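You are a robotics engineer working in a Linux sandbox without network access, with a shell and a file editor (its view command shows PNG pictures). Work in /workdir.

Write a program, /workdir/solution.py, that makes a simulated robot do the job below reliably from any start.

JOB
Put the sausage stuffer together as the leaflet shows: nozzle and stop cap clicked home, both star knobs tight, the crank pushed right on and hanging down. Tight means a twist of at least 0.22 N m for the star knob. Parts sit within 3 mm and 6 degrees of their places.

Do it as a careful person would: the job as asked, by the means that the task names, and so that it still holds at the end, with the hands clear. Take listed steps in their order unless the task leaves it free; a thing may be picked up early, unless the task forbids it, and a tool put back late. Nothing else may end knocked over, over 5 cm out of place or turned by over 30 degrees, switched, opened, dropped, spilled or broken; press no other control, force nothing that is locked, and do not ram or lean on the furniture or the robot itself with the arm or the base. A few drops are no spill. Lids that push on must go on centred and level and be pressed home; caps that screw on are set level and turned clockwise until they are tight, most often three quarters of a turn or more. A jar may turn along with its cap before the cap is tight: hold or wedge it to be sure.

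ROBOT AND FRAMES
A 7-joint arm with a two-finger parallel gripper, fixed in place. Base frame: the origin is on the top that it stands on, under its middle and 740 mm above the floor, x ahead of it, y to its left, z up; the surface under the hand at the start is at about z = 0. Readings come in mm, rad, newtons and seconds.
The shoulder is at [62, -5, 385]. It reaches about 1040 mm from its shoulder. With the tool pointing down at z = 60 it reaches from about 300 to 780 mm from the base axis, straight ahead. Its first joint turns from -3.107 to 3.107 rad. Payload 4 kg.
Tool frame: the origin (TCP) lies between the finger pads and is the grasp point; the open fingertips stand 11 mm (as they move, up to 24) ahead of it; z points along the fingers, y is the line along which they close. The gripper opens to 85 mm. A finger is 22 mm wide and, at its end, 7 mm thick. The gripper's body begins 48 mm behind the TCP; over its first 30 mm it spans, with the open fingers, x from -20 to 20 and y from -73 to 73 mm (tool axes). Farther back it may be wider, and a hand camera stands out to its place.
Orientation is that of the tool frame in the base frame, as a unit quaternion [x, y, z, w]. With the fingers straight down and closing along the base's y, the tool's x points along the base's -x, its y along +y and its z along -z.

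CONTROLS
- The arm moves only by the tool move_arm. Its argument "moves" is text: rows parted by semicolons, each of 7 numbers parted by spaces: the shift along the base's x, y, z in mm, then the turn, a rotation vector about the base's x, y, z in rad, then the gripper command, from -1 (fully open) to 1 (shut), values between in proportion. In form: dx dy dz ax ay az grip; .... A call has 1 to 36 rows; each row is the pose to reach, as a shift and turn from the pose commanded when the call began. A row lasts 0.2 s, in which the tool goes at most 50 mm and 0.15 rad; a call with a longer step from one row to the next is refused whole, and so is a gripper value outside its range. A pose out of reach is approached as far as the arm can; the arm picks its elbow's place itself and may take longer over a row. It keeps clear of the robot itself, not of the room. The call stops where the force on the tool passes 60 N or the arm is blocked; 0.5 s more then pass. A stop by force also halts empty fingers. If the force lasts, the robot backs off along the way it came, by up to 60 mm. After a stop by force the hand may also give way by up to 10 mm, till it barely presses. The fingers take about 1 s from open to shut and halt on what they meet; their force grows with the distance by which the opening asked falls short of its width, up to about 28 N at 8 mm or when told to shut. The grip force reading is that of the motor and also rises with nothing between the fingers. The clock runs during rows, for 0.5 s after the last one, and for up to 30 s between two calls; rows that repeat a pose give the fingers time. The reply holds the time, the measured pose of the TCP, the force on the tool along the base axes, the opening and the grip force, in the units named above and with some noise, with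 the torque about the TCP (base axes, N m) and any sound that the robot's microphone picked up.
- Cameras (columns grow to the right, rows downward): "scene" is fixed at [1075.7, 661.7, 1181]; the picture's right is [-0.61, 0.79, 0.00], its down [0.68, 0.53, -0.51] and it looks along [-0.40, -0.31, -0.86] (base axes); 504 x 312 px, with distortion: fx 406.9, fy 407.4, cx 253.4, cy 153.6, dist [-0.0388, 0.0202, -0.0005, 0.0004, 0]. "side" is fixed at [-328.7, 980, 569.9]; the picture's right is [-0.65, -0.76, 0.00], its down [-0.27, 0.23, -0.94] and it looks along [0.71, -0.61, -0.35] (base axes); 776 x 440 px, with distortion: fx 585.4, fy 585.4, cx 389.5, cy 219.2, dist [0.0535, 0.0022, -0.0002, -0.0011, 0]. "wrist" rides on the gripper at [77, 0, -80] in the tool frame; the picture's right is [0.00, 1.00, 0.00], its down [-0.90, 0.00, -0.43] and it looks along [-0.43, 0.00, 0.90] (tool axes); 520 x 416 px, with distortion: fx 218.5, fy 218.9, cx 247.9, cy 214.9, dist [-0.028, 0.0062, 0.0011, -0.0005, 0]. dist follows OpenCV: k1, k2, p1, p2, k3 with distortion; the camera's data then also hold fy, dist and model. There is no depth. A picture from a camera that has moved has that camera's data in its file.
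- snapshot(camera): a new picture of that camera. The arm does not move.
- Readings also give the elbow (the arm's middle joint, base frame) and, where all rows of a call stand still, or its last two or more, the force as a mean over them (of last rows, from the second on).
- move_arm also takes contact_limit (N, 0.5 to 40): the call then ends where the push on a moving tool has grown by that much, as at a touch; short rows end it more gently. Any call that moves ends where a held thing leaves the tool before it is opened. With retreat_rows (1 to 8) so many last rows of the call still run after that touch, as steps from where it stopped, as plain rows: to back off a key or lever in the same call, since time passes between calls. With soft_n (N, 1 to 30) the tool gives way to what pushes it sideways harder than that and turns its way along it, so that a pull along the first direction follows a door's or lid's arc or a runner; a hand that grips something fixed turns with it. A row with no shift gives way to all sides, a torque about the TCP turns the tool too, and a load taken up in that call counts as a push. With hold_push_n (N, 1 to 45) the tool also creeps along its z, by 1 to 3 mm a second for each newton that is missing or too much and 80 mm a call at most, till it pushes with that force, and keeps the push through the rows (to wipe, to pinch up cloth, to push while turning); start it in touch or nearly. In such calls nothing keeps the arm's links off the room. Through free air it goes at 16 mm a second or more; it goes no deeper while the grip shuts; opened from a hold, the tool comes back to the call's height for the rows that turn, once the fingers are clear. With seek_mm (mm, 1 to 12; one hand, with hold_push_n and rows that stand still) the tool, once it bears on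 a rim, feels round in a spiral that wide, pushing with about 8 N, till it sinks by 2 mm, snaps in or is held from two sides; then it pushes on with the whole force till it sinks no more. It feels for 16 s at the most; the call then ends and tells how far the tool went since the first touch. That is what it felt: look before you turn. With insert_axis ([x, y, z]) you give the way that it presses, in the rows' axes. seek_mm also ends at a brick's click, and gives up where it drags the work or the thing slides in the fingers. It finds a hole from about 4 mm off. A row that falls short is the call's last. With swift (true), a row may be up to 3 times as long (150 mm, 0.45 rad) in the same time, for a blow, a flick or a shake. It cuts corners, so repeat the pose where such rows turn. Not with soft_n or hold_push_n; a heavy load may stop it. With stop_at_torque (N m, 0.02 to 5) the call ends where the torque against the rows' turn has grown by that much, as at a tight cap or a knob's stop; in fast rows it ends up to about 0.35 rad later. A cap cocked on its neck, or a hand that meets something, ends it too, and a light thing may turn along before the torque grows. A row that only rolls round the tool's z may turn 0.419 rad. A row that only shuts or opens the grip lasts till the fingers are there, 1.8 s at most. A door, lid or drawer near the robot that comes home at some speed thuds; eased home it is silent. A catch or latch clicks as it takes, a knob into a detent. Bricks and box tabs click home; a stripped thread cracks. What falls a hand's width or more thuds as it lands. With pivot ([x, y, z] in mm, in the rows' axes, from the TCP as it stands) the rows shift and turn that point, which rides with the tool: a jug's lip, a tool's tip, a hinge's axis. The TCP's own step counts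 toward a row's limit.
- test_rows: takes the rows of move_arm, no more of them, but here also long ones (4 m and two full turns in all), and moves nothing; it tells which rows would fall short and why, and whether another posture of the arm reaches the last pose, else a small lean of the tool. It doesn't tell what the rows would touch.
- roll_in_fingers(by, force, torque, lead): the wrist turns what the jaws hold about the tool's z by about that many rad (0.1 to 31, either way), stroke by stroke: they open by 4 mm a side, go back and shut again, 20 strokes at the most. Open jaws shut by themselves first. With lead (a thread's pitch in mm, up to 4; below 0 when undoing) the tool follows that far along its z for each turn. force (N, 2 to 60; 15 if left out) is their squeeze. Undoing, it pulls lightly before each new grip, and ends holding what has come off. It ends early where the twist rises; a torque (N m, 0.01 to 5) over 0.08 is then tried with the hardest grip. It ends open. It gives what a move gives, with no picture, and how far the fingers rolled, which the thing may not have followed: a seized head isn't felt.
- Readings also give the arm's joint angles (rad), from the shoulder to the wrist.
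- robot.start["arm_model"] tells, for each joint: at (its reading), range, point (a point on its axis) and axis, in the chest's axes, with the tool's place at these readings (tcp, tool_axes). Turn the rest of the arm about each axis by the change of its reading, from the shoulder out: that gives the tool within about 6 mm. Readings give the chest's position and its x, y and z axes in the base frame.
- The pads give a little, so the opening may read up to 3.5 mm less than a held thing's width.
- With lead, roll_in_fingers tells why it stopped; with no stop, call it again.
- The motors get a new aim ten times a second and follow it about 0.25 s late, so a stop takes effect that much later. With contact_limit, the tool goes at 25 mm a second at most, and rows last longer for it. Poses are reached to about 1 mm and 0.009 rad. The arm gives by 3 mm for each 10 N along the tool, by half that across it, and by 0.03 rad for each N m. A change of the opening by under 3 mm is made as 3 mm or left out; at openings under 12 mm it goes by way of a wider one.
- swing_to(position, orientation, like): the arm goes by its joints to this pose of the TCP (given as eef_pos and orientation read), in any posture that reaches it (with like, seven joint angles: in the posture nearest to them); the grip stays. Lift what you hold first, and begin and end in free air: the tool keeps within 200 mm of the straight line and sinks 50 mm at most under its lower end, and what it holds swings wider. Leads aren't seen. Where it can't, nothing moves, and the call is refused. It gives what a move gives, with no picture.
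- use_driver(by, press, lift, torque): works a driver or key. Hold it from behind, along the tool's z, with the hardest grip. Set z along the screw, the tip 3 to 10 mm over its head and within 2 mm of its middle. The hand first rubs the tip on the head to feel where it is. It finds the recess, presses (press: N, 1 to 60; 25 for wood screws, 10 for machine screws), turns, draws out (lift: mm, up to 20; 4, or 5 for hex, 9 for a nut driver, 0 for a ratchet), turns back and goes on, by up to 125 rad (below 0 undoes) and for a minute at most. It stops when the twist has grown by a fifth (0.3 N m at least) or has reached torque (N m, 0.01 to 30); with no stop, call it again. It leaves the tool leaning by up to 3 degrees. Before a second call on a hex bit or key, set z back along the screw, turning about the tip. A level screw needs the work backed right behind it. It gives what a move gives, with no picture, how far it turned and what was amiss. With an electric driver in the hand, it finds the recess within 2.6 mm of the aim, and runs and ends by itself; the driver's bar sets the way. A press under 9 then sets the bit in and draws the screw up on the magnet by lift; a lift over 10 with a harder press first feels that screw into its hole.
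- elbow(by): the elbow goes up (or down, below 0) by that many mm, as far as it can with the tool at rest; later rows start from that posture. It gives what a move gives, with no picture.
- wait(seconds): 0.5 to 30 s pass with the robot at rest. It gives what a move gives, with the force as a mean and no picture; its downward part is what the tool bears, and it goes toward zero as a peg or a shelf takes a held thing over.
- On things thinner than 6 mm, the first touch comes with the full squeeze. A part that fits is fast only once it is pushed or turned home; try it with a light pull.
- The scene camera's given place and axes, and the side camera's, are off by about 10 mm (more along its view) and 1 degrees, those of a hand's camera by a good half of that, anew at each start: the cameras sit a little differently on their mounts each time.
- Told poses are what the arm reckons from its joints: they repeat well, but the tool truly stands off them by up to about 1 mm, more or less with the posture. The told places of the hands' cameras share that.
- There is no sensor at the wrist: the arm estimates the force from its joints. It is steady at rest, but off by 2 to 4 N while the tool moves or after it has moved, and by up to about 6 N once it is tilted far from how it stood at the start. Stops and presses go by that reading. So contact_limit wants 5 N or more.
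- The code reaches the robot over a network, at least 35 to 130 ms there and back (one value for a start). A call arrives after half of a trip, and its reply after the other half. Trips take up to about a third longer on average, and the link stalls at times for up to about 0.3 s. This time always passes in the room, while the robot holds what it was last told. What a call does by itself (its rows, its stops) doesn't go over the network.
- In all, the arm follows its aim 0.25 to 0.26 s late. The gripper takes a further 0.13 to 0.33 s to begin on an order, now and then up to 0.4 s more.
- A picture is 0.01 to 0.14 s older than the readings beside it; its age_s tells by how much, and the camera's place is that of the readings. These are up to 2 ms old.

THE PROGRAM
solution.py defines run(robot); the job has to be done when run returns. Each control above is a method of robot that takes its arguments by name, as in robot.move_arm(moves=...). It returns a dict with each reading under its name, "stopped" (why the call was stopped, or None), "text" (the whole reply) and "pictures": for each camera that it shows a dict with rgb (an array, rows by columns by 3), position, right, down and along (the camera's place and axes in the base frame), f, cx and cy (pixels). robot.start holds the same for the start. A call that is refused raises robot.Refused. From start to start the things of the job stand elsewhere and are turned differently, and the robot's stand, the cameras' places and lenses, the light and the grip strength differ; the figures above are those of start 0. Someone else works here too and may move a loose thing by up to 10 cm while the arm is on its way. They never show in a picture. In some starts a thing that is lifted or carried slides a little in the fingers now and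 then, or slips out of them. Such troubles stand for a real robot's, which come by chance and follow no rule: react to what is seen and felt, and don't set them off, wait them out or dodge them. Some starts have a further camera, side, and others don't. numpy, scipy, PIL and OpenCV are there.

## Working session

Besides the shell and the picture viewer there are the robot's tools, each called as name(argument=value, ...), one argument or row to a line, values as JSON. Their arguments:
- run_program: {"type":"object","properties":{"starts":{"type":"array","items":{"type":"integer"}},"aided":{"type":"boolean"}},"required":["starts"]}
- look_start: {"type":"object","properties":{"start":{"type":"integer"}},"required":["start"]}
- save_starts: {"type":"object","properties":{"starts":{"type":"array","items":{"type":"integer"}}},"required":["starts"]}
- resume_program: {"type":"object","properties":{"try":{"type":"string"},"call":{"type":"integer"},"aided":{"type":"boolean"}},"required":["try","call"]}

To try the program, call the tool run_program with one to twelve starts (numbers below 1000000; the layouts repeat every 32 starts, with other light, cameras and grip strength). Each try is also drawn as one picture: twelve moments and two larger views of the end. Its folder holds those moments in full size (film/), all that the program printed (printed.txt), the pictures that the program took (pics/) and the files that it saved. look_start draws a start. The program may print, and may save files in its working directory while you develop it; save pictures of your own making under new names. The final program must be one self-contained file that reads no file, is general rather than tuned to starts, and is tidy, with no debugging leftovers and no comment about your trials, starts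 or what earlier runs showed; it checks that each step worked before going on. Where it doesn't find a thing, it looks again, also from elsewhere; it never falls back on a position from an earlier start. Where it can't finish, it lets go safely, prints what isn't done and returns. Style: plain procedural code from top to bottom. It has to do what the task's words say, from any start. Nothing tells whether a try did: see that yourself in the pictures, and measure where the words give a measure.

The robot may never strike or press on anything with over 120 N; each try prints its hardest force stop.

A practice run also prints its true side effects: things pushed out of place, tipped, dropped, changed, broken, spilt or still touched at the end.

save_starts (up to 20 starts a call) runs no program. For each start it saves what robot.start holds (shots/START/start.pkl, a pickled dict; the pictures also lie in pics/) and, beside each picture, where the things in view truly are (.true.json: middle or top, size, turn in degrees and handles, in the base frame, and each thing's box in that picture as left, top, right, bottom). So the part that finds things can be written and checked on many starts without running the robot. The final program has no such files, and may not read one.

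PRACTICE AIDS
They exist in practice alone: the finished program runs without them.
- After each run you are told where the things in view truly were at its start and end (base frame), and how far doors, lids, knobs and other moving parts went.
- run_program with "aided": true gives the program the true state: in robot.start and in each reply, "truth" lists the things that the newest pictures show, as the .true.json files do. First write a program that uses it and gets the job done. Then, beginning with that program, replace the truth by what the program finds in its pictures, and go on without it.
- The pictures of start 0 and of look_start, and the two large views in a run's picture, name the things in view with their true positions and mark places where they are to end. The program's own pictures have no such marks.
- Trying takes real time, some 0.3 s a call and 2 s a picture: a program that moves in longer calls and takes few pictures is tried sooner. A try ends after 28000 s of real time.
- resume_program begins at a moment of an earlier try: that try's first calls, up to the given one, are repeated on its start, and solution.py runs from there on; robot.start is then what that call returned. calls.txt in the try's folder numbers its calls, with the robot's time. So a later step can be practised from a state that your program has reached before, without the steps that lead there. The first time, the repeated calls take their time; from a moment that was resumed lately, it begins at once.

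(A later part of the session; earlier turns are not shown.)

```bash
cd /workdir && cat build.py dbg.py dry.py t3.py x1.py mon.py; cat off.py
```

```text
import sys,glob,pickle,zlib,base64,cv2
s=''.join(open(f).read() for f in sorted(glob.glob('src/*.py')))
a=sys.argv[1:]
if a and a[0]!='final':
    res=None
    for x in a:
        if x.endswith('.pkl'):
            c,n,job,views=pickle.load(open(x,'rb')); print('resume at call',c)
            for v in views: v['image']=cv2.imencode('.jpg',v['image'])[1]; v['hand']=v['hand']
            res=base64.b64encode(zlib.compress(pickle.dumps((c,n,job,views))))
    s+='\nRESUME=%r\n'%res+open('dbg.py').read()+''.join(open(x).read() for x in a if x.endswith('.py'))
open('solution.py','w').write(s); compile(s,'solution.py','exec')


# ======================= debugging harness (not part of the final program) =======================
import pickle, time, re, traceback, base64, zlib
import builtins
LOG = open('log.txt', 'w')
def print(*a): builtins.print(*a, file=LOG, flush=True)
np.set_printoptions(precision=1, suppress=True, linewidth=200)
DBG = {'calls': 0, 'job': None, 'n': 0, 'truth': None, 't0': time.time(), 'troubles': []}
_Trouble_init = Trouble.__init__
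Trouble.__init__ = lambda s, m: (DBG['troubles'].append(m), _Trouble_init(s, m))[1]
def six(v): return '[%.1f %.1f %.1f | %.1f %.1f %.1f]' % (*v[:3], *np.degrees(v[3:]))
class Spy:
    def __init__(s, r): s.r, s.start, s.Refused = r, r.start, r.Refused
    def __getattr__(s, name):
        def call(**k):
            DBG['calls'] += 1
            rep = getattr(s.r, name)(**k)
            if name == 'roll_in_fingers' and 'fingers rolled' not in rep: print('KEYS', list(rep)); rep['fingers rolled'] = float(re.search(r'rolled: (\S+)', rep['text'])[1])
            if rep.get('truth'): DBG['truth'] = rep['truth']
            if 'eef_pos' in rep:
                opts = {a: b for a, b in k.items() if a not in ('moves', 'seconds', 'position', 'orientation', 'like', 'insert_axis')}
                known = ('time_s', 'eef_pos', 'orientation', 'wrist_', 'gripper_', 'joint', 'elbow', 'chest', 'mean')
                extra = ' / '.join(l for l in rep['text'].split('\n') if l.strip() and not l.startswith(known)).replace("the force on the tool changed by as much as was asked; the commanded pose now lies on the row's line, as far along as the tool got", 'TOUCH')
                if (opts and 'contact_limit' not in opts) or rep['stopped'] or extra or VERBOSE:
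                    print('   #%d %s %s t=%.0f F=%s M=%s w=%.1f %s' % (DBG['calls'], name, opts, rep['time_s'], np.array(rep['wrist_force']), np.round(rep['wrist_torque'], 2).tolist(), rep['gripper_width'], extra[:330]))
            return rep
        return call
VERBOSE = False
def save_overlay(view, items, tag):
    sc = 2; im = cv2.resize(view['image'][:, :, ::-1].clip(0, 255).astype(np.uint8), None, fx=sc, fy=sc, interpolation=cv2.INTER_CUBIC)
    for k, (shape, T) in enumerate(items):
        C = inv(view['camera']) @ T; idx = outline_points(shape, C, view, np.zeros((0, 3, 3)))
        for u in (project(view, apply(C, shape['points'][idx])) + .5) * sc - .5: cv2.circle(im, (int(u[0] * 16), int(u[1] * 16)), 8, [(0, 255, 0), (0, 255, 255), (255, 0, 255)][k % 3], -1, cv2.LINE_AA, 4)
    cv2.putText(im, '%d %s' % (view.get('n', 0), tag), (5, 25), 0, .8, (0, 255, 255), 2)
    cv2.imwrite('o%03d_%s.jpg' % (view.get('n', 0), tag.replace(' ', '_')), im)
def wrap(name, after=None, before=None):
    if name not in globals(): return
    f = globals()[name]
    def g(*a, **k):
        state = before(*a, **k) if before else None
        r = f(*a, **k)
        if after: after(r, state, *a, **k)
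        return r
    globals()[name] = g
def slim(job): return {k: v for k, v in job.items() if k not in ('robot', 'reply', 'survey')}
def a_pic(view, st, job):
    DBG['n'] += 1; view['n'] = DBG['n']
    pickle.dump(({**view, 'image': view['image'].astype(np.uint8)}, slim(job), DBG['truth']), open('p%03d.pkl' % DBG['n'], 'wb'))
wrap('take_picture', a_pic)
_fit_pose = fit_pose
def fit_pose(*a, **k):
    r = _fit_pose(*a, **k); DBG['fit'] = r; return r
_colour_match = colour_match
def colour_match(*a, **k):
    r = _colour_match(*a, **k); DBG['match'] = r; return r
def a_refine(r, st, job, name, view, T, leeway, reaches, frame=None):
    import sys
    who = sys._getframe(2).f_code.co_name; F, sup = DBG['fit']
    if who == 'look_over' and r is not None: return
    fr = shift(*T[:3, 3]) if frame is None else frame
    print('  %s %s pic %d %s sup %.2f col %.2f %s w=%.1f' % (who, name, view['n'], 'ok' if r is not None else 'BAD', sup, DBG['match'][0], six(step_between(SAME, inv(fr) @ F @ inv(T) @ fr)), job['opening']))
    save_overlay(view, [(shape_of(name), F)], who + ' ' + name)
wrap('refine', a_refine)
def a_stuffer(r, st, job, view, name):
    B = job['things']['base']; print('  stuffer pic %d sup %.2f %s' % (view['n'], DBG['fit'][1], (r @ B - B)[:3, 3]))
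wrap('stuffer_offset', a_stuffer)
def a_seat(r, st, job, name): print('  SEAT', name, 'gap %.1f' % r, 'snapped' * job['snapped'])
wrap('look_at_seat', a_seat)
def a_sight(r, st, job, name, views, middle, reach, leeway):
    if len(views) < 8 or not r or r[0][0] < .2:
        print('  sightings', name, 'pic', views[-1]['n'], ['%.2f %s tip %.0f' % (m, apply(inv(job['things']['base']), c).round(), np.degrees(np.arccos(T[2, 2]))) for m, T, c in r[:3]])
        if r and reach < 200:
            for v in views: save_overlay(v, [(shape_of(name), r[0][1])], 'close ' + name)
wrap('sightings', a_sight)
def a_travel(r, st, job, T):
    q = np.array(job['reply']['joint angles']); d = q - posture(job, T)[0]
    e = job['reply']['elbow'] - elbow_at(job, T)
    if norm(e) > 35 or norm(step_between(job['tool'], T)[:3]) > 1.5: print('  travel #%d elbow %s q=%s off %s' % (DBG['calls'], e, np.round(q, 2).tolist(), six(step_between(T, job['tool']))))
wrap('travel', a_travel)
def a_plan(p, st, job, name):
    print(' plan', name, p and 'cost %.1f lean %.0f>%.0f width %.0f opening %.0f' % (p['cost'], *[np.degrees(angle_between((T @ p['grasp'])[:3, 2], -Z)) for T in (job['things'][name], p.get('to', job['things'][name]))], p['width'], p['opening']), 'to tip %.0f' % np.degrees(np.arccos(np.clip(p['to'][2, 2], -1, 1))) if p and 'to' in p else '')
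wrap('plan_fitting', a_plan); wrap('plan_moving', a_plan); wrap('plan_pressing', a_plan)
def a_gap(r, st, job, Q, *a, **k): print('    -> part at', six(step_between(SAME, inv(Q) @ job['tool'] @ job['in hand'])))
wrap('slide', a_gap); wrap('press', a_gap)
def b_step(job, name, *a):
    print('== %s (call %d, %.0f s real)' % (name, DBG['calls'], time.time() - DBG['t0']))
    pickle.dump((DBG['calls'], DBG['n'], slim(job), [{**v, 'image': v['image'].astype(np.uint8), 'colours': None} for v in job['survey']]), open('state_%s_%d.pkl' % (name.replace(' ', ''), DBG['calls']), 'wb'))
wrap('fit_part', None, b_step); wrap('tighten', None, b_step)
_start_job = start_job
def start_job(robot):
    if RESUME:
        DBG['calls'], DBG['n'], job, views = pickle.loads(zlib.decompress(base64.b64decode(RESUME)))
        for v in views: v['image'] = cv2.imdecode(v['image'], 1).astype(np.float32); del v['colours']
        job.update(robot=robot, survey=views)
    else: job = _start_job(robot)
    DBG['job'] = job
    return job
_run = run
def run(robot):
    try: _run(Spy(robot))
    except Exception as e:
        print(traceback.format_exc()); builtins.print(repr(e))
    builtins.print('done:', DBG['job']['done'][-1:], 'troubles', len(DBG['troubles']), list(dict.fromkeys(DBG['troubles']))[:4], 'sim %.0f s' % DBG['job']['reply']['time_s'])
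    builtins.print('calls', DBG['calls'], 'pictures', DBG['n'], 'real %.0f s' % (time.time() - DBG['t0']))
# dry run of the planning logic on made-up layouts: python3 dry.py seed...
exec(open("off.py").read())
import builtins
if not os.path.exists('worlds.pkl'):
    W={}
    for s in SEEN:
        job,views=world(s); W[s]={k:v for k,v in job.items() if k not in('robot','reply')}
    pickle.dump(W,open('worlds.pkl','wb'))
W=pickle.load(open('worlds.pkl','rb'))
def layout(seed):
    import copy
    if seed<16: return {**copy.deepcopy(W[seed]),'barred':[]}
    r=np.random.default_rng(seed); job=copy.deepcopy(W[r.choice(SEEN)]); B=job['things']['base']; old=job['things']; job['barred']=[]
    pool=[apply(inv(w['things']['base']),middle_of(w,n))[:2] for w in W.values() for n in STEPS]
    job['things']={k:old[k] for k in('base','stand','leaflet','block')}
    for n in ['rest','bridge','barrel','piston','crank','pin','knob 1','knob 2','cap']:
        tree=obstacles(job)['tree']; lies=TIPPED[n.split()[0]][r.integers(len(TIPPED[n.split()[0]]))] if seed>=1000 and n.split()[0] in TIPPED and n!='pin' else lying(n); mid=apply(lies,shape_of(n)['skin']); mid=(mid.min(0)+mid.max(0))/2*[1,1,0]
        for k in range(2000):
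            p=pool[r.integers(len(pool))]*[r.choice([-1,1]),1]+r.normal(size=2)*15
            T=B@standing(*p,r.uniform(0,6.28))@shift(*-mid)@lies; rad=norm((T[:3,3]-job['shoulder'])[:2])
            if not (270 if n!='rest' else 330)<rad<(860 if n in('crank','knob 1','knob 2','cap') else 800): continue
            if n=='rest' and in_nozzle_lane(job,apply(T,shape_of(n)['skin'])).any(): continue
            if tree.query(apply(T,shape_of(n)['skin']))[0].min()>(25 if n=='rest' else 12): break
        job['things'][n]=T
        if n=='rest': job['things']['nozzle']=T@inv(old['rest'])@old['nozzle']
    return job
LINE=[]
def colour_at(views,colours,points): return np.ones(points.shape[:-1])
def move(job,*poses,**k): job['aim']=job['tool']=poses[-1]; return True
def settle(job,*a): pass
def raise_elbow(job): pass
def set_opening(job,w): job['opening']=min(w,85)
def take_picture(job): return {'tool':job['tool']}
def look_over(job,name): look_at(job,middle_of(job,name),340)
def refine(job,name,view,T,*a): return T
def stuffer_offset(*a): return SAME
def look_for(job,name):
    T=job['things'][name]; job['things'][name]=raised(T,job['bench']-points_of(job,name)[:,2].min()) if has_fallen(job,name) or name!='nozzle' else T
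def look_at_seat(job,name): return 0
def grasp(job,name,plan):
    job['aim']=job['tool']=job['things'][name]@plan['grasp']; job['opening']=plan['width']; job['held']=name; job['in hand']=inv(plan['grasp'])
    LINE.append('%s%.0f'%(name[:3],lean(job['tool'])))
def press(job,Q,*a,**k): job['snapped']=True; return slide(job,Q,0)
def screw(job,Q,by): let_go(job,Q); return True
_sd=set_down
def set_down(job,Q): LINE[-1]='('+LINE[-1]+'>%.0f)'%np.degrees(np.arccos(np.clip(Q[2,2],-1,1))); _sd(job,Q)
def print(*a): LINE.append('!'+a[-1].args[0][:22]+'!')
if __name__=='__main__':
  for seed in map(int,sys.argv[1:]):
    job=layout(seed); job['survey']=[]; job['reply']={'text':''}; job['robot']=type('R',(),{'Refused':KeyboardInterrupt}); LINE.clear(); t0=time.time(); ok='ok'
    job['aim']=job['tool']=viewpoint(job,on_base(job,0,-30),480,(0,0),0)
    try: work(job)
    except Trouble: ok='FAIL'; pickle.dump({**job,'robot':None},open('/tmp/dry%d.pkl'%seed,'wb'))
    builtins.print(seed,ok,' '.join(LINE),'%.0fs'%(time.time()-t0),flush=True)
exec(open('dry.py').read().split("if __name__")[0])
import traceback
print=builtins.print
for s in sys.argv[1:]:
    job=pickle.load(open('/tmp/dry%s.pkl'%s,'rb')); Bi=inv(job['things']['base']); name=[n for n in STEPS if n not in job['done']][0]
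    _r=route
    def route(job,B):
        try: return _r(job,B)
        except Trouble:
            A=job['aim']; room=obstacles(job,job['held']); load=carried_points(job)
            print(s,job['held'],job['opening'],'A',apply(Bi,A[:3,3]).round(),polar(job,A).round(2).tolist(),'B',apply(Bi,B[:3,3]).round(),polar(job,B).round(2).tolist())
            for T in (A,B):
                print([ '%.0f/%.2f'%(slack(job,room,raised(T,h),job['opening'],load), posture(job,raised(T,h))[1]) for h in range(0,400,40)]); print(posture(job,T)[0].round(2), (Bi@T)[:3,2].round(2))
            global subdivide
            _s=subdivide
            def subdivide(poses,*a):
                f=_s(poses,*a)
                if len(poses)==13 and abs(polar(job,poses[0])[5]-polar(job,poses[-1])[5])<9 and 0:
                    print(' across z%.0f'%poses[0][2,3],polar(job,poses[-1]).round(2).tolist(),' '.join('%.0f/%.2f'%(slack(job,room,T,job['opening'],load),posture(job,T)[1]) for T in f[::4]), posture(job,f[len(f)//2])[0].round(2))
                return f
            try: _r(job,B)
            except Trouble: pass
            subdivide=_s
            raise
    try:
        recover(job); fit_part(job,name)
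    except Trouble: print(traceback.format_exc()[-900:])
    route=_r
print(job['limits'].round(2).tolist())
def work(job):
    survey(job)
    rng = np.random.default_rng(int(abs(job['things']['base'][0, 3]) * 1000))
    TN = {'pin': 'locking pin', 'knob': 'star knob', 'cap': 'round stop cap', 'bridge': 'gearbox bridge'}
    for name in ['crank', 'knob 1', 'cap', 'knob 2', 'nozzle', 'pin', 'bridge', 'piston', 'barrel']:
        try:
            print('==', name)
            look_over(job, name)
            plan = approach(job, name, lambda job, name: cheapest([{**p, 'to': SAME} for p in pick_plans(job, name, 'fit', 'move')]))
            if plan is None: print('no plan'); continue
            take(job, name, plan)
            up, across, down = route(job, from_polar(job, np.arctan2(*(on_base(job, 0, -60) - job['shoulder'])[1::-1]), 450, 330, 0, 0, 0))
            fine = subdivide([job['aim'], *up, *across], 40, 0.12); k = int(rng.integers(0, 7)); rows = rows_text(job, fine[:k + 3]).split('; ')
            g = min(1 - (job['opening'] + 12) / 42.5, 1)
            rows = rows[:k] + [' '.join(r.split()[:6] + ['%.3f' % max(g, -1)]) for r in rows[k:]]
            read(job, job['robot'].move_arm(moves='; '.join(rows))); job['aim'] = job['tool']; job['grip'] = max(g, -1)
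            job['things'][name], job['held'] = job['tool'] @ job['in hand'], None
            settle(job, 2); place = middle_of(job, name); h = place[2]; place = place * [1, 1, 0]; del job['things'][name]
            views = [look_at(job, place, 400, lean, roll) for lean, roll in (((0.3, 0), -1), ((0, 0), 0), ((-0.3, 0), 1))]
            tr = [t for t in DBG['truth'] or [] if t['name'] == TN.get(name.split()[0], 'stuffer ' + name)]
            t = min(tr, key=lambda t: norm(np.array(t['centre'][:2]) - place[:2]), default=None)
            print('DROP', name, 'h %.0f' % h, 'pics', views[-1]['n'], t and ((np.array(t['centre']) - place).round().tolist(), t['size']))
            pickle.dump((name, place, [v['n'] for v in views], t), open('drop_%s.pkl' % name.replace(' ', ''), 'wb'))
            if not identify(job, name, views, place, 300) and t: job['things']['knob 9' + name] = standing(*t['centre'][:2], 0); job['things']['crank 9' + name] = standing(*t['centre'][:2], 0)
        except Trouble as e:
            print('Trouble', e)
            if job['held']: job['held'] = None; job['things'].pop(name, None); set_opening(job, 60)
    job['done'] = ['x']
def look_over(job, name): look_at(job, middle_of(job, name), 340)
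import sys,glob,cv2,pickle,numpy as np
ims=[]; W=int(sys.argv[2]); cols=int(sys.argv[3]); run=sys.argv[1]; st='*'
for a in sys.argv[4:]:
    if ':' in a: st,a=a.split(':')
    d=glob.glob('runs/%s_start%s'%(run,st))[0]; crop=None
    if a.endswith('c'): a=a[:-1]; crop=1
    if a[0]=='p':
        im=cv2.resize(pickle.load(open(d+'/p%03d.pkl'%int(a[1:]),'rb'))[0]['image'][:,:,::-1].copy(),None,fx=2,fy=2,interpolation=cv2.INTER_CUBIC); L=[im]
    else: L=[cv2.imread(f) for f in sorted(glob.glob(d+'/o%03d_*.jpg'%int(a)))]
    for im in L:
        if crop: im=im[330:770,222:772].copy()
        im=cv2.resize(im,(W,int(W*.8)),interpolation=cv2.INTER_AREA if not crop else cv2.INTER_CUBIC); cv2.putText(im,'%s:%s'%(st,a),(5,int(W*.8)-8),0,.6,(0,255,255),2); ims.append(im)
while len(ims)%cols: ims.append(ims[0]*0)
cv2.imwrite('v/a.png',np.vstack([np.hstack(ims[i:i+cols]) for i in range(0,len(ims),cols)]))
import pickle,glob,sys,json,os,time
exec(''.join(open(f).read() for f in sorted(glob.glob('src/*.py'))))
NAMES={'locking pin':'pin','stuffer barrel':'barrel','stuffer piston':'piston','gearbox bridge':'bridge','stuffer crank':'crank','stuffer nozzle':'nozzle','star knob':'knob','round stop cap':'cap','nozzle rest':'rest','pin block':'block','leaflet':'leaflet'}
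def true_pose(t):
    n=NAMES[t['name']]; T=standing(*t['centre'][:2],np.radians(t['yaw']))
    return n,T@{'bridge':shift(0,27,0),'crank':shift(0,32.4,0),'nozzle':shift(0,34.5,26)@FORWARD,'pin':shift(0,-7.5,7.4)@FORWARD,'leaflet':shift(0,-96,0),'rest':turn(np.pi/2*Z)}.get(n,SAME)
class FakeRobot:
    def __init__(s,start): s.start=start
def survey(s):
    start=pickle.load(open(f'shots/{s}/start.pkl','rb')); job=start_job(FakeRobot(start))
    out,tr=pickle.load(open(glob.glob(f'runs/00[89]_start{s}/survey.pkl')[0],'rb'))
    T={}
    for L in [tr]+[o[3] for o in out]:
        for t in L or []: T[(t['name'],round(t['centre'][0]),round(t['centre'][1]))]=t
    return job,[place_camera(job,make_view(*o[:3])) for o in out],[true_pose(t) for t in T.values()]
SEEN=[0,1,2,3,4,5,6,7,8,9,10,11,13,15]
def tile(ims,cols):
    ims=list(ims)
    while len(ims)%cols: ims.append(ims[0]*0)
    return np.vstack([np.hstack(ims[i:i+cols]) for i in range(0,len(ims),cols)])
def overlay(view,items,scale=2,crop=None,size=None):
    uvs=[]
    for n,T in items:
        Tc=inv(view['camera'])@T; idx=outline_points(SHAPES[n],Tc,view,np.zeros((0,3,3))); uvs.append(project(view,apply(Tc,SHAPES[n]['points'][idx])))
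    h,w=view['image'].shape[:2]; o=np.zeros(2); W,H=int(w*scale),int(h*scale)
    if crop is not None: o=np.array(crop[:2],float); W,H=int(crop[2]*scale),int(crop[3]*scale)
    if size is not None and len(uvs[0]):
        lo,hi=uvs[0].min(0)-12,uvs[0].max(0)+12; scale=size/(hi-lo).max(); o=(lo+hi)/2-size/2/scale; W=H=size
    elif size is not None: W=H=size; scale=size/520
    im=view['image'][:,:,::-1].copy(); im[view['hand']]+=[0,0,25]
    im=cv2.warpAffine(im,np.array([[scale,0,-o[0]*scale],[0,scale,-o[1]*scale]]),(W,H),flags=cv2.INTER_CUBIC).clip(0,255).astype(np.uint8)
    for k,uv in enumerate(uvs):
        for u in (uv-o)*scale: cv2.circle(im,(int(u[0]*16),int(u[1]*16)),8,[(0,255,0),(0,255,255),(255,0,255)][min(k,2)],-1,cv2.LINE_AA,4)
    return im
def world(s):
    C=pickle.load(open('calib.pkl','rb')); job,views,TT=survey(s); job['mount'],B=C[s]; job['bench']=B[2,3]
    job['things']={'base':B,'stand':SAME}; k=0
    for n,T in TT:
        if n=='knob': k+=1; n='knob %d'%k
        job['things'][n]=T
    for v in views: place_camera(job,v)
    return job,views
ORDER=['nozzle','pin','barrel','piston','bridge','knob 1','knob 2','cap','crank']
def lean(T): return np.degrees(angle_between(T[:3,2],-Z))
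def plan_view(job,extra=(),sc=0.5):
    B=inv(job['things']['base']); im=np.full((int(760*sc),int(1360*sc),3),255,np.uint8)
    def px(P): P=apply(B,P); return np.c_[(P[:,0]+680)*sc,(420-P[:,1])*sc].astype(int)
    for k,(n,T) in enumerate(job['things'].items()):
        col={'pin':(0,0,255),'bridge':(0,0,200),'knob':(0,0,0),'cap':(90,0,90),'crank':(0,140,0),'nozzle':(255,120,0),'rest':(0,170,220),'block':(0,170,220),'barrel':(200,60,60),'piston':(180,180,0)}.get(n.split()[0],(150,150,150))
        for u in px(apply(T,shape_of(n)['skin'])): cv2.circle(im,tuple(map(int,u)),1,col,-1)
    for P in extra:
        for u in px(P): cv2.circle(im,tuple(map(int,u)),0,(255,0,255),-1)
    c=tuple(map(int,px(job['shoulder'][None])[0]))
    for r in (300,715): cv2.circle(im,c,int(r*sc),(0,200,0),1)
    return im
```

```bash
cd /workdir && python3 build.py debug && (OMP_NUM_THREADS=1 nohup python3 dry.py 1004 1005 1006 1007 1008 1009 > /tmp/dry_a.txt 2>&1 &)
```

```text
(no output)
```

run_program(
  starts=[0,1,2,4,5,8,9,11,12,13,14,15],
  aided=true,
)

```text
start 0: the program ran to its end; ended at 1391 s after 642 calls; force stops 0; side effects: none; picture: runs/018_start0/film.png
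truly, at the start (base frame, mm): locking pin middle [836.0, 199.0, 8.0], turned 61.0 degrees; stuffer barrel middle [616.0, 103.0, 50.0], turned -4.0 degrees; stuffer piston middle [707.0, 231.0, 89.0], turned 49.0 degrees; gearbox bridge middle [378.0, 113.0, 22.0], turned -2.0 degrees; stuffer crank middle [233.0, 163.0, 29.0], turned 116.0 degrees; stuffer nozzle middle [369.0, 378.0, 26.0], turned -76.0 degrees; star knob middle [341.0, 214.0, 15.0], turned -101.0 degrees; star knob middle [354.0, 287.0, 15.0], turned 116.0 degrees; round stop cap middle [808.0, 268.0, 14.0], turned -2.0 degrees; nozzle rest middle [373.0, 379.0, 13.0], turned -167.0 degrees; pin block middle [700.0, 370.0, 20.0], turned 180.0 degrees
truly, at the end (base frame, mm): locking pin middle [518.0, 290.0, 41.0], turned 56.0 degrees; stuffer barrel middle [530.0, 220.0, 102.0], turned 7.0 degrees; stuffer piston middle [530.0, 220.0, 141.0], turned 65.0 degrees; gearbox bridge middle [531.0, 248.0, 174.0], turned -180.0 degrees; stuffer crank middle [518.0, 298.0, 147.0], turned 180.0 degrees; stuffer nozzle middle [530.0, 337.0, 27.0], turned -179.0 degrees; star knob middle [464.0, 220.0, 175.0], turned -117.0 degrees; star knob middle [596.0, 220.0, 175.0], turned -17.0 degrees; round stop cap middle [530.0, 220.0, 234.0], turned 178.0 degrees; pin block middle [700.0, 370.0, 20.0], turned 180.0 degrees
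done: ['crank'] troubles 0 [] sim 1391 s
calls 642 pictures 73 real 2369 s

start 1: the program ran to its end; ended at 1029 s after 696 calls; force stops 0; side effects: none; picture: runs/018_start1/film.png
truly, at the start (base frame, mm): locking pin middle [435.0, -335.0, 8.0], turned -93.0 degrees; stuffer barrel middle [307.0, -145.0, 50.0], turned 120.0 degrees; stuffer piston middle [145.0, -368.0, 89.0], turned 35.0 degrees; gearbox bridge middle [651.0, -134.0, 22.0], turned -102.0 degrees; stuffer crank middle [783.0, -167.0, 29.0], turned -166.0 degrees; stuffer nozzle middle [797.0, -306.0, 26.0], turned 70.0 degrees; star knob middle [550.0, -398.0, 15.0], turned 126.0 degrees; star knob middle [643.0, -367.0, 15.0], turned -87.0 degrees; round stop cap middle [388.0, -403.0, 14.0], turned 169.0 degrees; leaflet middle [379.0, 81.0, 133.0], turned 0.0 degrees
truly, at the end (base frame, mm): locking pin middle [482.0, -290.0, 41.0], turned 117.0 degrees; stuffer barrel middle [289.0, -121.0, 45.0], turned 64.0 degrees; stuffer piston middle [145.0, -368.0, 89.0], turned 35.0 degrees; gearbox bridge middle [651.0, -134.0, 22.0], turned -102.0 degrees; stuffer crank middle [783.0, -167.0, 29.0], turned -166.0 degrees; stuffer nozzle middle [470.0, -337.0, 27.0], turned -2.0 degrees; star knob middle [550.0, -398.0, 15.0], turned 126.0 degrees; star knob middle [643.0, -367.0, 15.0], turned -87.0 degrees; round stop cap middle [388.0, -403.0, 14.0], turned 169.0 degrees; nozzle rest middle [794.0, -305.0, 13.0], turned -20.0 degrees
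Trouble('too much trouble')
done: ['pin'] troubles 10 ['no clear way for the hand', 'the barrel slipped', 'the barrel is not to be seen', 'too much trouble'] sim 1029 s
calls 696 pictures 96 real 1558 s

start 2: the program ran to its end; ended at 1284 s after 587 calls; force stops 0; side effects: none; picture: runs/018_start2/film.png
truly, at the start (base frame, mm): locking pin middle [164.0, -205.0, 8.0], turned 16.0 degrees; stuffer barrel middle [323.0, -51.0, 50.0], turned 137.0 degrees; stuffer piston middle [609.0, -282.0, 89.0], turned 124.0 degrees; gearbox bridge middle [731.0, -51.0, 22.0], turned -6.0 degrees; stuffer crank middle [874.0, 50.0, 29.0], turned 118.0 degrees; stuffer nozzle middle [758.0, -293.0, 26.0], turned 99.0 degrees; star knob middle [711.0, -170.0, 15.0], turned -4.0 degrees; star knob middle [776.0, -173.0, 15.0], turned 52.0 degrees; round stop cap middle [236.0, -292.0, 14.0], turned 29.0 degrees; leaflet middle [566.0, 163.0, 133.0], turned -5.0 degrees
truly, at the end (base frame, mm): locking pin middle [531.0, -190.0, 41.0], turned 145.0 degrees; stuffer barrel middle [519.0, -121.0, 102.0], turned -133.0 degrees; stuffer piston middle [519.0, -120.0, 141.0], turned 140.0 degrees; gearbox bridge middle [519.0, -148.0, 174.0], turned 0.0 degrees; stuffer crank middle [532.0, -199.0, 147.0], turned 0.0 degrees; stuffer nozzle middle [520.0, -237.0, 27.0], turned 2.0 degrees; star knob middle [586.0, -120.0, 175.0], turned 38.0 degrees; star knob middle [454.0, -120.0, 175.0], turned 156.0 degrees; round stop cap middle [519.0, -120.0, 234.0], turned 88.0 degrees; pin block middle [350.0, -270.0, 20.0], turned 0.0 degrees
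done: ['crank'] troubles 0 [] sim 1284 s
calls 587 pictures 68 real 2255 s

start 4: the program ran to its end; ended at 1247 s after 567 calls; force stops 0; side effects: none; picture: runs/018_start4/film.png
truly, at the start (base frame, mm): locking pin middle [315.0, -71.0, 8.0], turned -145.0 degrees; stuffer barrel middle [484.0, 316.0, 50.0], turned -138.0 degrees; stuffer piston middle [340.0, -196.0, 89.0], turned 88.0 degrees; gearbox bridge middle [636.0, 382.0, 22.0], turned 35.0 degrees; stuffer crank middle [759.0, 481.0, 29.0], turned 39.0 degrees; stuffer nozzle middle [730.0, 159.0, 26.0], turned 142.0 degrees; star knob middle [624.0, 209.0, 15.0], turned -143.0 degrees; star knob middle [712.0, 295.0, 15.0], turned -75.0 degrees; round stop cap middle [392.0, 27.0, 14.0], turned -71.0 degrees; pin block middle [474.0, -49.0, 20.0], turned 45.0 degrees
truly, at the end (base frame, mm): locking pin middle [545.0, 136.0, 41.0], turned -180.0 degrees; stuffer barrel middle [488.0, 177.0, 102.0], turned -153.0 degrees; stuffer piston middle [488.0, 176.0, 141.0], turned 147.0 degrees; gearbox bridge middle [507.0, 157.0, 174.0], turned 45.0 degrees; stuffer crank middle [552.0, 130.0, 147.0], turned 45.0 degrees; stuffer nozzle middle [570.0, 94.0, 26.0], turned 48.0 degrees; star knob middle [535.0, 224.0, 175.0], turned -126.0 degrees; star knob middle [441.0, 130.0, 175.0], turned -140.0 degrees; round stop cap middle [488.0, 176.0, 234.0], turned -27.0 degrees; nozzle rest middle [728.0, 156.0, 13.0], turned 51.0 degrees; pin block middle [474.0, -49.0, 20.0], turned 45.0 degrees
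done: ['crank'] troubles 0 [] sim 1247 s
calls 567 pictures 66 real 2204 s

start 5: the program ran to its end; ended at 234 s after 145 calls; force stops 0; side effects: none; picture: runs/018_start5/film.png
truly, at the start (base frame, mm): locking pin middle [592.0, 148.0, 9.0], turned -59.0 degrees; stuffer barrel middle [613.0, 48.0, 50.0], turned -76.0 degrees; stuffer piston middle [872.0, 262.0, 89.0], turned 20.0 degrees; gearbox bridge middle [507.0, 352.0, 22.0], turned 134.0 degrees; stuffer crank middle [39.0, 265.0, 29.0], turned 150.0 degrees; stuffer nozzle middle [292.0, 327.0, 26.0], turned -68.0 degrees; star knob middle [341.0, 127.0, 15.0], turned 99.0 degrees; star knob middle [258.0, 126.0, 15.0], turned -14.0 degrees; round stop cap middle [717.0, 320.0, 14.0], turned -85.0 degrees; leaflet middle [442.0, -143.0, 133.0], turned -179.0 degrees; pin block middle [650.0, 320.0, 20.0], turned 180.0 degrees
truly, at the end (base frame, mm): locking pin middle [592.0, 148.0, 9.0], turned -59.0 degrees; stuffer barrel middle [710.0, 30.0, 50.0], turned -75.0 degrees; stuffer piston middle [872.0, 262.0, 89.0], turned 20.0 degrees; gearbox bridge middle [507.0, 352.0, 22.0], turned 134.0 degrees; stuffer crank middle [39.0, 265.0, 29.0], turned 150.0 degrees; stuffer nozzle middle [292.0, 327.0, 26.0], turned -68.0 degrees; star knob middle [341.0, 127.0, 15.0], turned 99.0 degrees; star knob middle [258.0, 126.0, 15.0], turned -14.0 degrees; round stop cap middle [717.0, 320.0, 14.0], turned -85.0 degrees; nozzle rest middle [295.0, 328.0, 13.0], turned -158.0 degrees
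error("OpenCV(4.12.0) /io/opencv/modules/imgproc/src/drawing.cpp:2404: error: (-215:Assertion failed) points.checkVector(2, CV_32S) >= 0 in function 'fillConvexPoly'\n")
done: [] troubles 1 ['the pin is not to be seen'] sim 234 s
calls 145 pictures 20 real 474 s

start 8: the program ran to its end; ended at 1485 s after 701 calls; force stops 0; side effects: none; picture: runs/018_start8/film.png
truly, at the start (base frame, mm): locking pin middle [598.0, -342.0, 8.0], turned 37.0 degrees; stuffer barrel middle [470.0, -378.0, 50.0], turned -142.0 degrees; stuffer piston middle [239.0, -247.0, 89.0], turned 173.0 degrees; gearbox bridge middle [852.0, -79.0, 22.0], turned 148.0 degrees; stuffer crank middle [867.0, -286.0, 29.0], turned 130.0 degrees; stuffer nozzle middle [680.0, -421.0, 26.0], turned 83.0 degrees; star knob middle [674.0, -331.0, 15.0], turned 157.0 degrees; star knob middle [665.0, -189.0, 15.0], turned 11.0 degrees; round stop cap middle [344.0, -291.0, 14.0], turned 170.0 degrees; pin block middle [350.0, -370.0, 20.0], turned 0.0 degrees
truly, at the end (base frame, mm): locking pin middle [532.0, -290.0, 41.0], turned 110.0 degrees; stuffer barrel middle [520.0, -220.0, 102.0], turned -125.0 degrees; stuffer piston middle [520.0, -219.0, 141.0], turned -160.0 degrees; gearbox bridge middle [519.0, -247.0, 174.0], turned 0.0 degrees; stuffer crank middle [531.0, -298.0, 147.0], turned 0.0 degrees; stuffer nozzle middle [520.0, -337.0, 27.0], turned 1.0 degrees; star knob middle [454.0, -220.0, 175.0], turned 121.0 degrees; star knob middle [586.0, -220.0, 175.0], turned -37.0 degrees; round stop cap middle [520.0, -219.0, 234.0], turned 171.0 degrees; nozzle rest middle [677.0, -420.0, 13.0], turned -7.0 degrees; pin block middle [350.0,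 -370.0, 20.0], turned 0.0 degrees
done: ['crank'] troubles 1 ['the fingers did not close on the knob 1'] sim 1485 s
calls 701 pictures 82 real 2388 s

start 9: the program ran to its end; ended at 1322 s after 588 calls; force stops 0; side effects: none; picture: runs/018_start9/film.png
truly, at the start (base frame, mm): locking pin middle [513.0, -343.0, 8.0], turned 115.0 degrees; stuffer barrel middle [310.0, -182.0, 50.0], turned -27.0 degrees; stuffer piston middle [87.0, -240.0, 89.0], turned 0.0 degrees; gearbox bridge middle [549.0, -72.0, 22.0], turned 6.0 degrees; stuffer crank middle [896.0, -254.0, 29.0], turned 84.0 degrees; stuffer nozzle middle [672.0, -350.0, 26.0], turned 102.0 degrees; star knob middle [753.0, -60.0, 15.0], turned 180.0 degrees; star knob middle [873.0, -192.0, 15.0], turned 168.0 degrees; round stop cap middle [210.0, -258.0, 14.0], turned -106.0 degrees; pin block middle [350.0, -320.0, 20.0], turned 0.0 degrees; nozzle rest middle [669.0, -350.0, 13.0], turned 11.0 degrees; leaflet middle [433.0, 126.0, 133.0], turned -4.0 degrees
truly, at the end (base frame, mm): locking pin middle [531.0, -239.0, 41.0], turned 133.0 degrees; stuffer barrel middle [520.0, -171.0, 102.0], turned 93.0 degrees; stuffer piston middle [520.0, -170.0, 141.0], turned 134.0 degrees; gearbox bridge middle [519.0, -197.0, 174.0], turned 0.0 degrees; stuffer crank middle [532.0, -248.0, 147.0], turned 0.0 degrees; stuffer nozzle middle [520.0, -287.0, 27.0], turned 1.0 degrees; star knob middle [586.0, -170.0, 175.0], turned -179.0 degrees; star knob middle [454.0, -170.0, 175.0], turned 99.0 degrees; round stop cap middle [520.0, -170.0, 234.0], turned -46.0 degrees; nozzle rest middle [669.0, -351.0, 13.0], turned 12.0 degrees; pin block middle [350.0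, -320.0, 20.0], turned 0.0 degrees
done: ['crank'] troubles 0 [] sim 1322 s
calls 588 pictures 66 real 2123 s

start 11: the program ran to its end; ended at 1659 s after 847 calls; force stops 0; side effects: none; picture: runs/018_start11/film.png
truly, at the start (base frame, mm): locking pin middle [789.0, -307.0, 8.0], turned -37.0 degrees; stuffer barrel middle [545.0, -374.0, 50.0], turned -117.0 degrees; stuffer piston middle [687.0, -305.0, 89.0], turned 131.0 degrees; gearbox bridge middle [207.0, -73.0, 22.0], turned 140.0 degrees; stuffer crank middle [317.0, 186.0, 29.0], turned 129.0 degrees; stuffer nozzle middle [458.0, 27.0, 26.0], turned -169.0 degrees; star knob middle [369.0, -103.0, 15.0], turned 104.0 degrees; star knob middle [313.0, -50.0, 15.0], turned 32.0 degrees; round stop cap middle [583.0, -95.0, 14.0], turned -36.0 degrees; leaflet middle [405.0, -485.0, 133.0], turned 135.0 degrees
truly, at the end (base frame, mm): locking pin middle [571.0, -162.0, 41.0], turned -5.0 degrees; stuffer barrel middle [531.0, -219.0, 102.0], turned -118.0 degrees; stuffer piston middle [531.0, -219.0, 141.0], turned 132.0 degrees; gearbox bridge middle [550.0, -200.0, 174.0], turned 135.0 degrees; stuffer crank middle [577.0, -156.0, 147.0], turned 135.0 degrees; stuffer nozzle middle [613.0, -137.0, 27.0], turned 135.0 degrees; star knob middle [484.0, -172.0, 175.0], turned 86.0 degrees; star knob middle [577.0, -266.0, 175.0], turned -106.0 degrees; round stop cap middle [531.0, -219.0, 234.0], turned -110.0 degrees; pin block middle [757.0, -233.0, 20.0], turned 135.0 degrees
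done: ['crank'] troubles 2 ['the nozzle slipped', 'the fingers did not close on the knob 2'] sim 1659 s
calls 847 pictures 101 real 2773 s

start 12: the program ran to its end; ended at 1260 s after 879 calls; force stops 0; side effects: none; picture: runs/018_start12/film.png
truly, at the start (base frame, mm): locking pin middle [490.0, -390.0, 8.0], turned -81.0 degrees; stuffer barrel middle [253.0, -170.0, 50.0], turned 140.0 degrees; stuffer piston middle [126.0, -243.0, 89.0], turned -1.0 degrees; gearbox bridge middle [665.0, -154.0, 22.0], turned 177.0 degrees; stuffer crank middle [813.0, -264.0, 29.0], turned -44.0 degrees; stuffer nozzle middle [704.0, -409.0, 26.0], turned 88.0 degrees; star knob middle [471.0, -334.0, 15.0], turned -107.0 degrees; star knob middle [629.0, -328.0, 15.0], turned 71.0 degrees; round stop cap middle [181.0, -427.0, 14.0], turned -36.0 degrees; pin block middle [250.0, -370.0, 20.0], turned 0.0 degrees
truly, at the end (base frame, mm): locking pin middle [431.0, -290.0, 41.0], turned -43.0 degrees; stuffer barrel middle [244.0, -217.0, 45.0], turned 77.0 degrees; stuffer piston middle [126.0, -243.0, 89.0], turned -1.0 degrees; gearbox bridge middle [665.0, -154.0, 22.0], turned 177.0 degrees; stuffer crank middle [813.0, -264.0, 29.0], turned -44.0 degrees; stuffer nozzle middle [420.0, -337.0, 27.0], turned 1.0 degrees; star knob middle [460.0, -100.0, 19.0], turned -90.0 degrees; star knob middle [629.0, -328.0, 15.0], turned 71.0 degrees; round stop cap middle [181.0, -427.0, 14.0], turned -36.0 degrees; nozzle rest middle [701.0, -408.0, 13.0], turned -2.0 degrees; leaflet middle [412.0, 82.0, 133.0], turned -2.0 degrees
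Trouble('too much trouble')
done: ['pin'] troubles 12 ['the knob 2 slipped', 'no place to look from', 'the fingers did not close on the pin', 'the barrel slipped'] sim 1260 s
calls 879 pictures 120 real 1826 s

start 13: the program ran to its end; ended at 1718 s after 876 calls; force stops 0; side effects: none; picture: runs/018_start13/film.png
truly, at the start (base frame, mm): locking pin middle [197.0, -248.0, 8.0], turned -114.0 degrees; stuffer barrel middle [225.0, -351.0, 50.0], turned -62.0 degrees; stuffer piston middle [426.0, -110.0, 89.0], turned 5.0 degrees; gearbox bridge middle [694.0, -132.0, 22.0], turned 59.0 degrees; stuffer crank middle [915.0, -90.0, 29.0], turned -96.0 degrees; stuffer nozzle middle [796.0, -389.0, 26.0], turned 75.0 degrees; star knob middle [638.0, -336.0, 15.0], turned 74.0 degrees; star knob middle [855.0, -240.0, 15.0], turned 77.0 degrees; round stop cap middle [489.0, -378.0, 14.0], turned 156.0 degrees; leaflet middle [428.0, 93.0, 133.0], turned 3.0 degrees; pin block middle [350.0, -370.0, 20.0], turned 0.0 degrees
truly, at the end (base frame, mm): locking pin middle [532.0, -290.0, 41.0], turned 19.0 degrees; stuffer barrel middle [520.0, -220.0, 102.0], turned -48.0 degrees; stuffer piston middle [520.0, -221.0, 141.0], turned -10.0 degrees; gearbox bridge middle [519.0, -248.0, 174.0], turned 0.0 degrees; stuffer crank middle [532.0, -299.0, 147.0], turned 0.0 degrees; stuffer nozzle middle [520.0, -337.0, 28.0], turned -4.0 degrees; star knob middle [586.0, -220.0, 175.0], turned 136.0 degrees; star knob middle [454.0, -220.0, 175.0], turned 99.0 degrees; round stop cap middle [520.0, -221.0, 234.0], turned 161.0 degrees; pin block middle [350.0, -370.0, 20.0], turned 0.0 degrees
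done: ['crank'] troubles 4 ['the fingers did not close on the pin', 'the pin slipped', 'the bridge slipped', 'no place to look from'] sim 1718 s
calls 876 pictures 105 real 2801 s

start 14: the program ran to its end; ended at 1288 s after 594 calls; force stops 0; side effects: none; picture: runs/018_start14/film.png
truly, at the start (base frame, mm): locking pin middle [438.0, -427.0, 8.0], turned 159.0 degrees; stuffer barrel middle [275.0, -235.0, 50.0], turned -150.0 degrees; stuffer piston middle [352.0, -396.0, 89.0], turned 121.0 degrees; gearbox bridge middle [591.0, -125.0, 22.0], turned 80.0 degrees; stuffer crank middle [775.0, -204.0, 29.0], turned 173.0 degrees; stuffer nozzle middle [674.0, -413.0, 26.0], turned 99.0 degrees; star knob middle [559.0, -336.0, 15.0], turned -38.0 degrees; star knob middle [593.0, -264.0, 15.0], turned 36.0 degrees; round stop cap middle [165.0, -431.0, 14.0], turned 93.0 degrees; leaflet middle [394.0, 104.0, 133.0], turned 0.0 degrees
truly, at the end (base frame, mm): locking pin middle [432.0, -290.0, 41.0], turned 114.0 degrees; stuffer barrel middle [420.0, -220.0, 102.0], turned -180.0 degrees; stuffer piston middle [420.0, -220.0, 141.0], turned 162.0 degrees; gearbox bridge middle [419.0, -247.0, 174.0], turned 0.0 degrees; stuffer crank middle [431.0, -298.0, 147.0], turned 0.0 degrees; stuffer nozzle middle [420.0, -337.0, 27.0], turned 1.0 degrees; star knob middle [354.0, -220.0, 175.0], turned -110.0 degrees; star knob middle [486.0, -220.0, 175.0], turned 77.0 degrees; round stop cap middle [420.0, -220.0, 234.0], turned 138.0 degrees; pin block middle [250.0, -370.0, 20.0], turned 0.0 degrees
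done: ['crank'] troubles 0 [] sim 1288 s
calls 594 pictures 70 real 2118 s

start 15: the program ran to its end; ended at 1400 s after 645 calls; force stops 0; side effects: none; picture: runs/018_start15/film.png
truly, at the start (base frame, mm): locking pin middle [256.0, -383.0, 8.0], turned -97.0 degrees; stuffer barrel middle [148.0, -307.0, 50.0], turned 58.0 degrees; stuffer piston middle [293.0, -234.0, 89.0], turned -46.0 degrees; gearbox bridge middle [663.0, -97.0, 22.0], turned -180.0 degrees; stuffer crank middle [833.0, -91.0, 29.0], turned 1.0 degrees; stuffer nozzle middle [820.0, -342.0, 26.0], turned 77.0 degrees; star knob middle [678.0, -229.0, 15.0], turned 32.0 degrees; star knob middle [816.0, -254.0, 15.0], turned 21.0 degrees; round stop cap middle [464.0, -353.0, 14.0], turned 5.0 degrees; pin block middle [350.0, -370.0, 20.0], turned 0.0 degrees; leaflet middle [428.0, 83.0, 133.0], turned -2.0 degrees
truly, at the end (base frame, mm): locking pin middle [532.0, -290.0, 41.0], turned 134.0 degrees; stuffer barrel middle [519.0, -220.0, 102.0], turned 45.0 degrees; stuffer piston middle [519.0, -220.0, 141.0], turned -30.0 degrees; gearbox bridge middle [519.0, -247.0, 174.0], turned 0.0 degrees; stuffer crank middle [532.0, -298.0, 147.0], turned 0.0 degrees; stuffer nozzle middle [520.0, -337.0, 27.0], turned 0.0 degrees; star knob middle [586.0, -220.0, 175.0], turned 78.0 degrees; star knob middle [454.0, -220.0, 175.0], turned 111.0 degrees; round stop cap middle [519.0, -220.0, 234.0], turned 50.0 degrees; pin block middle [350.0, -370.0, 20.0], turned 0.0 degrees
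done: ['crank'] troubles 0 [] sim 1399 s
calls 645 pictures 74 real 2297 s
```

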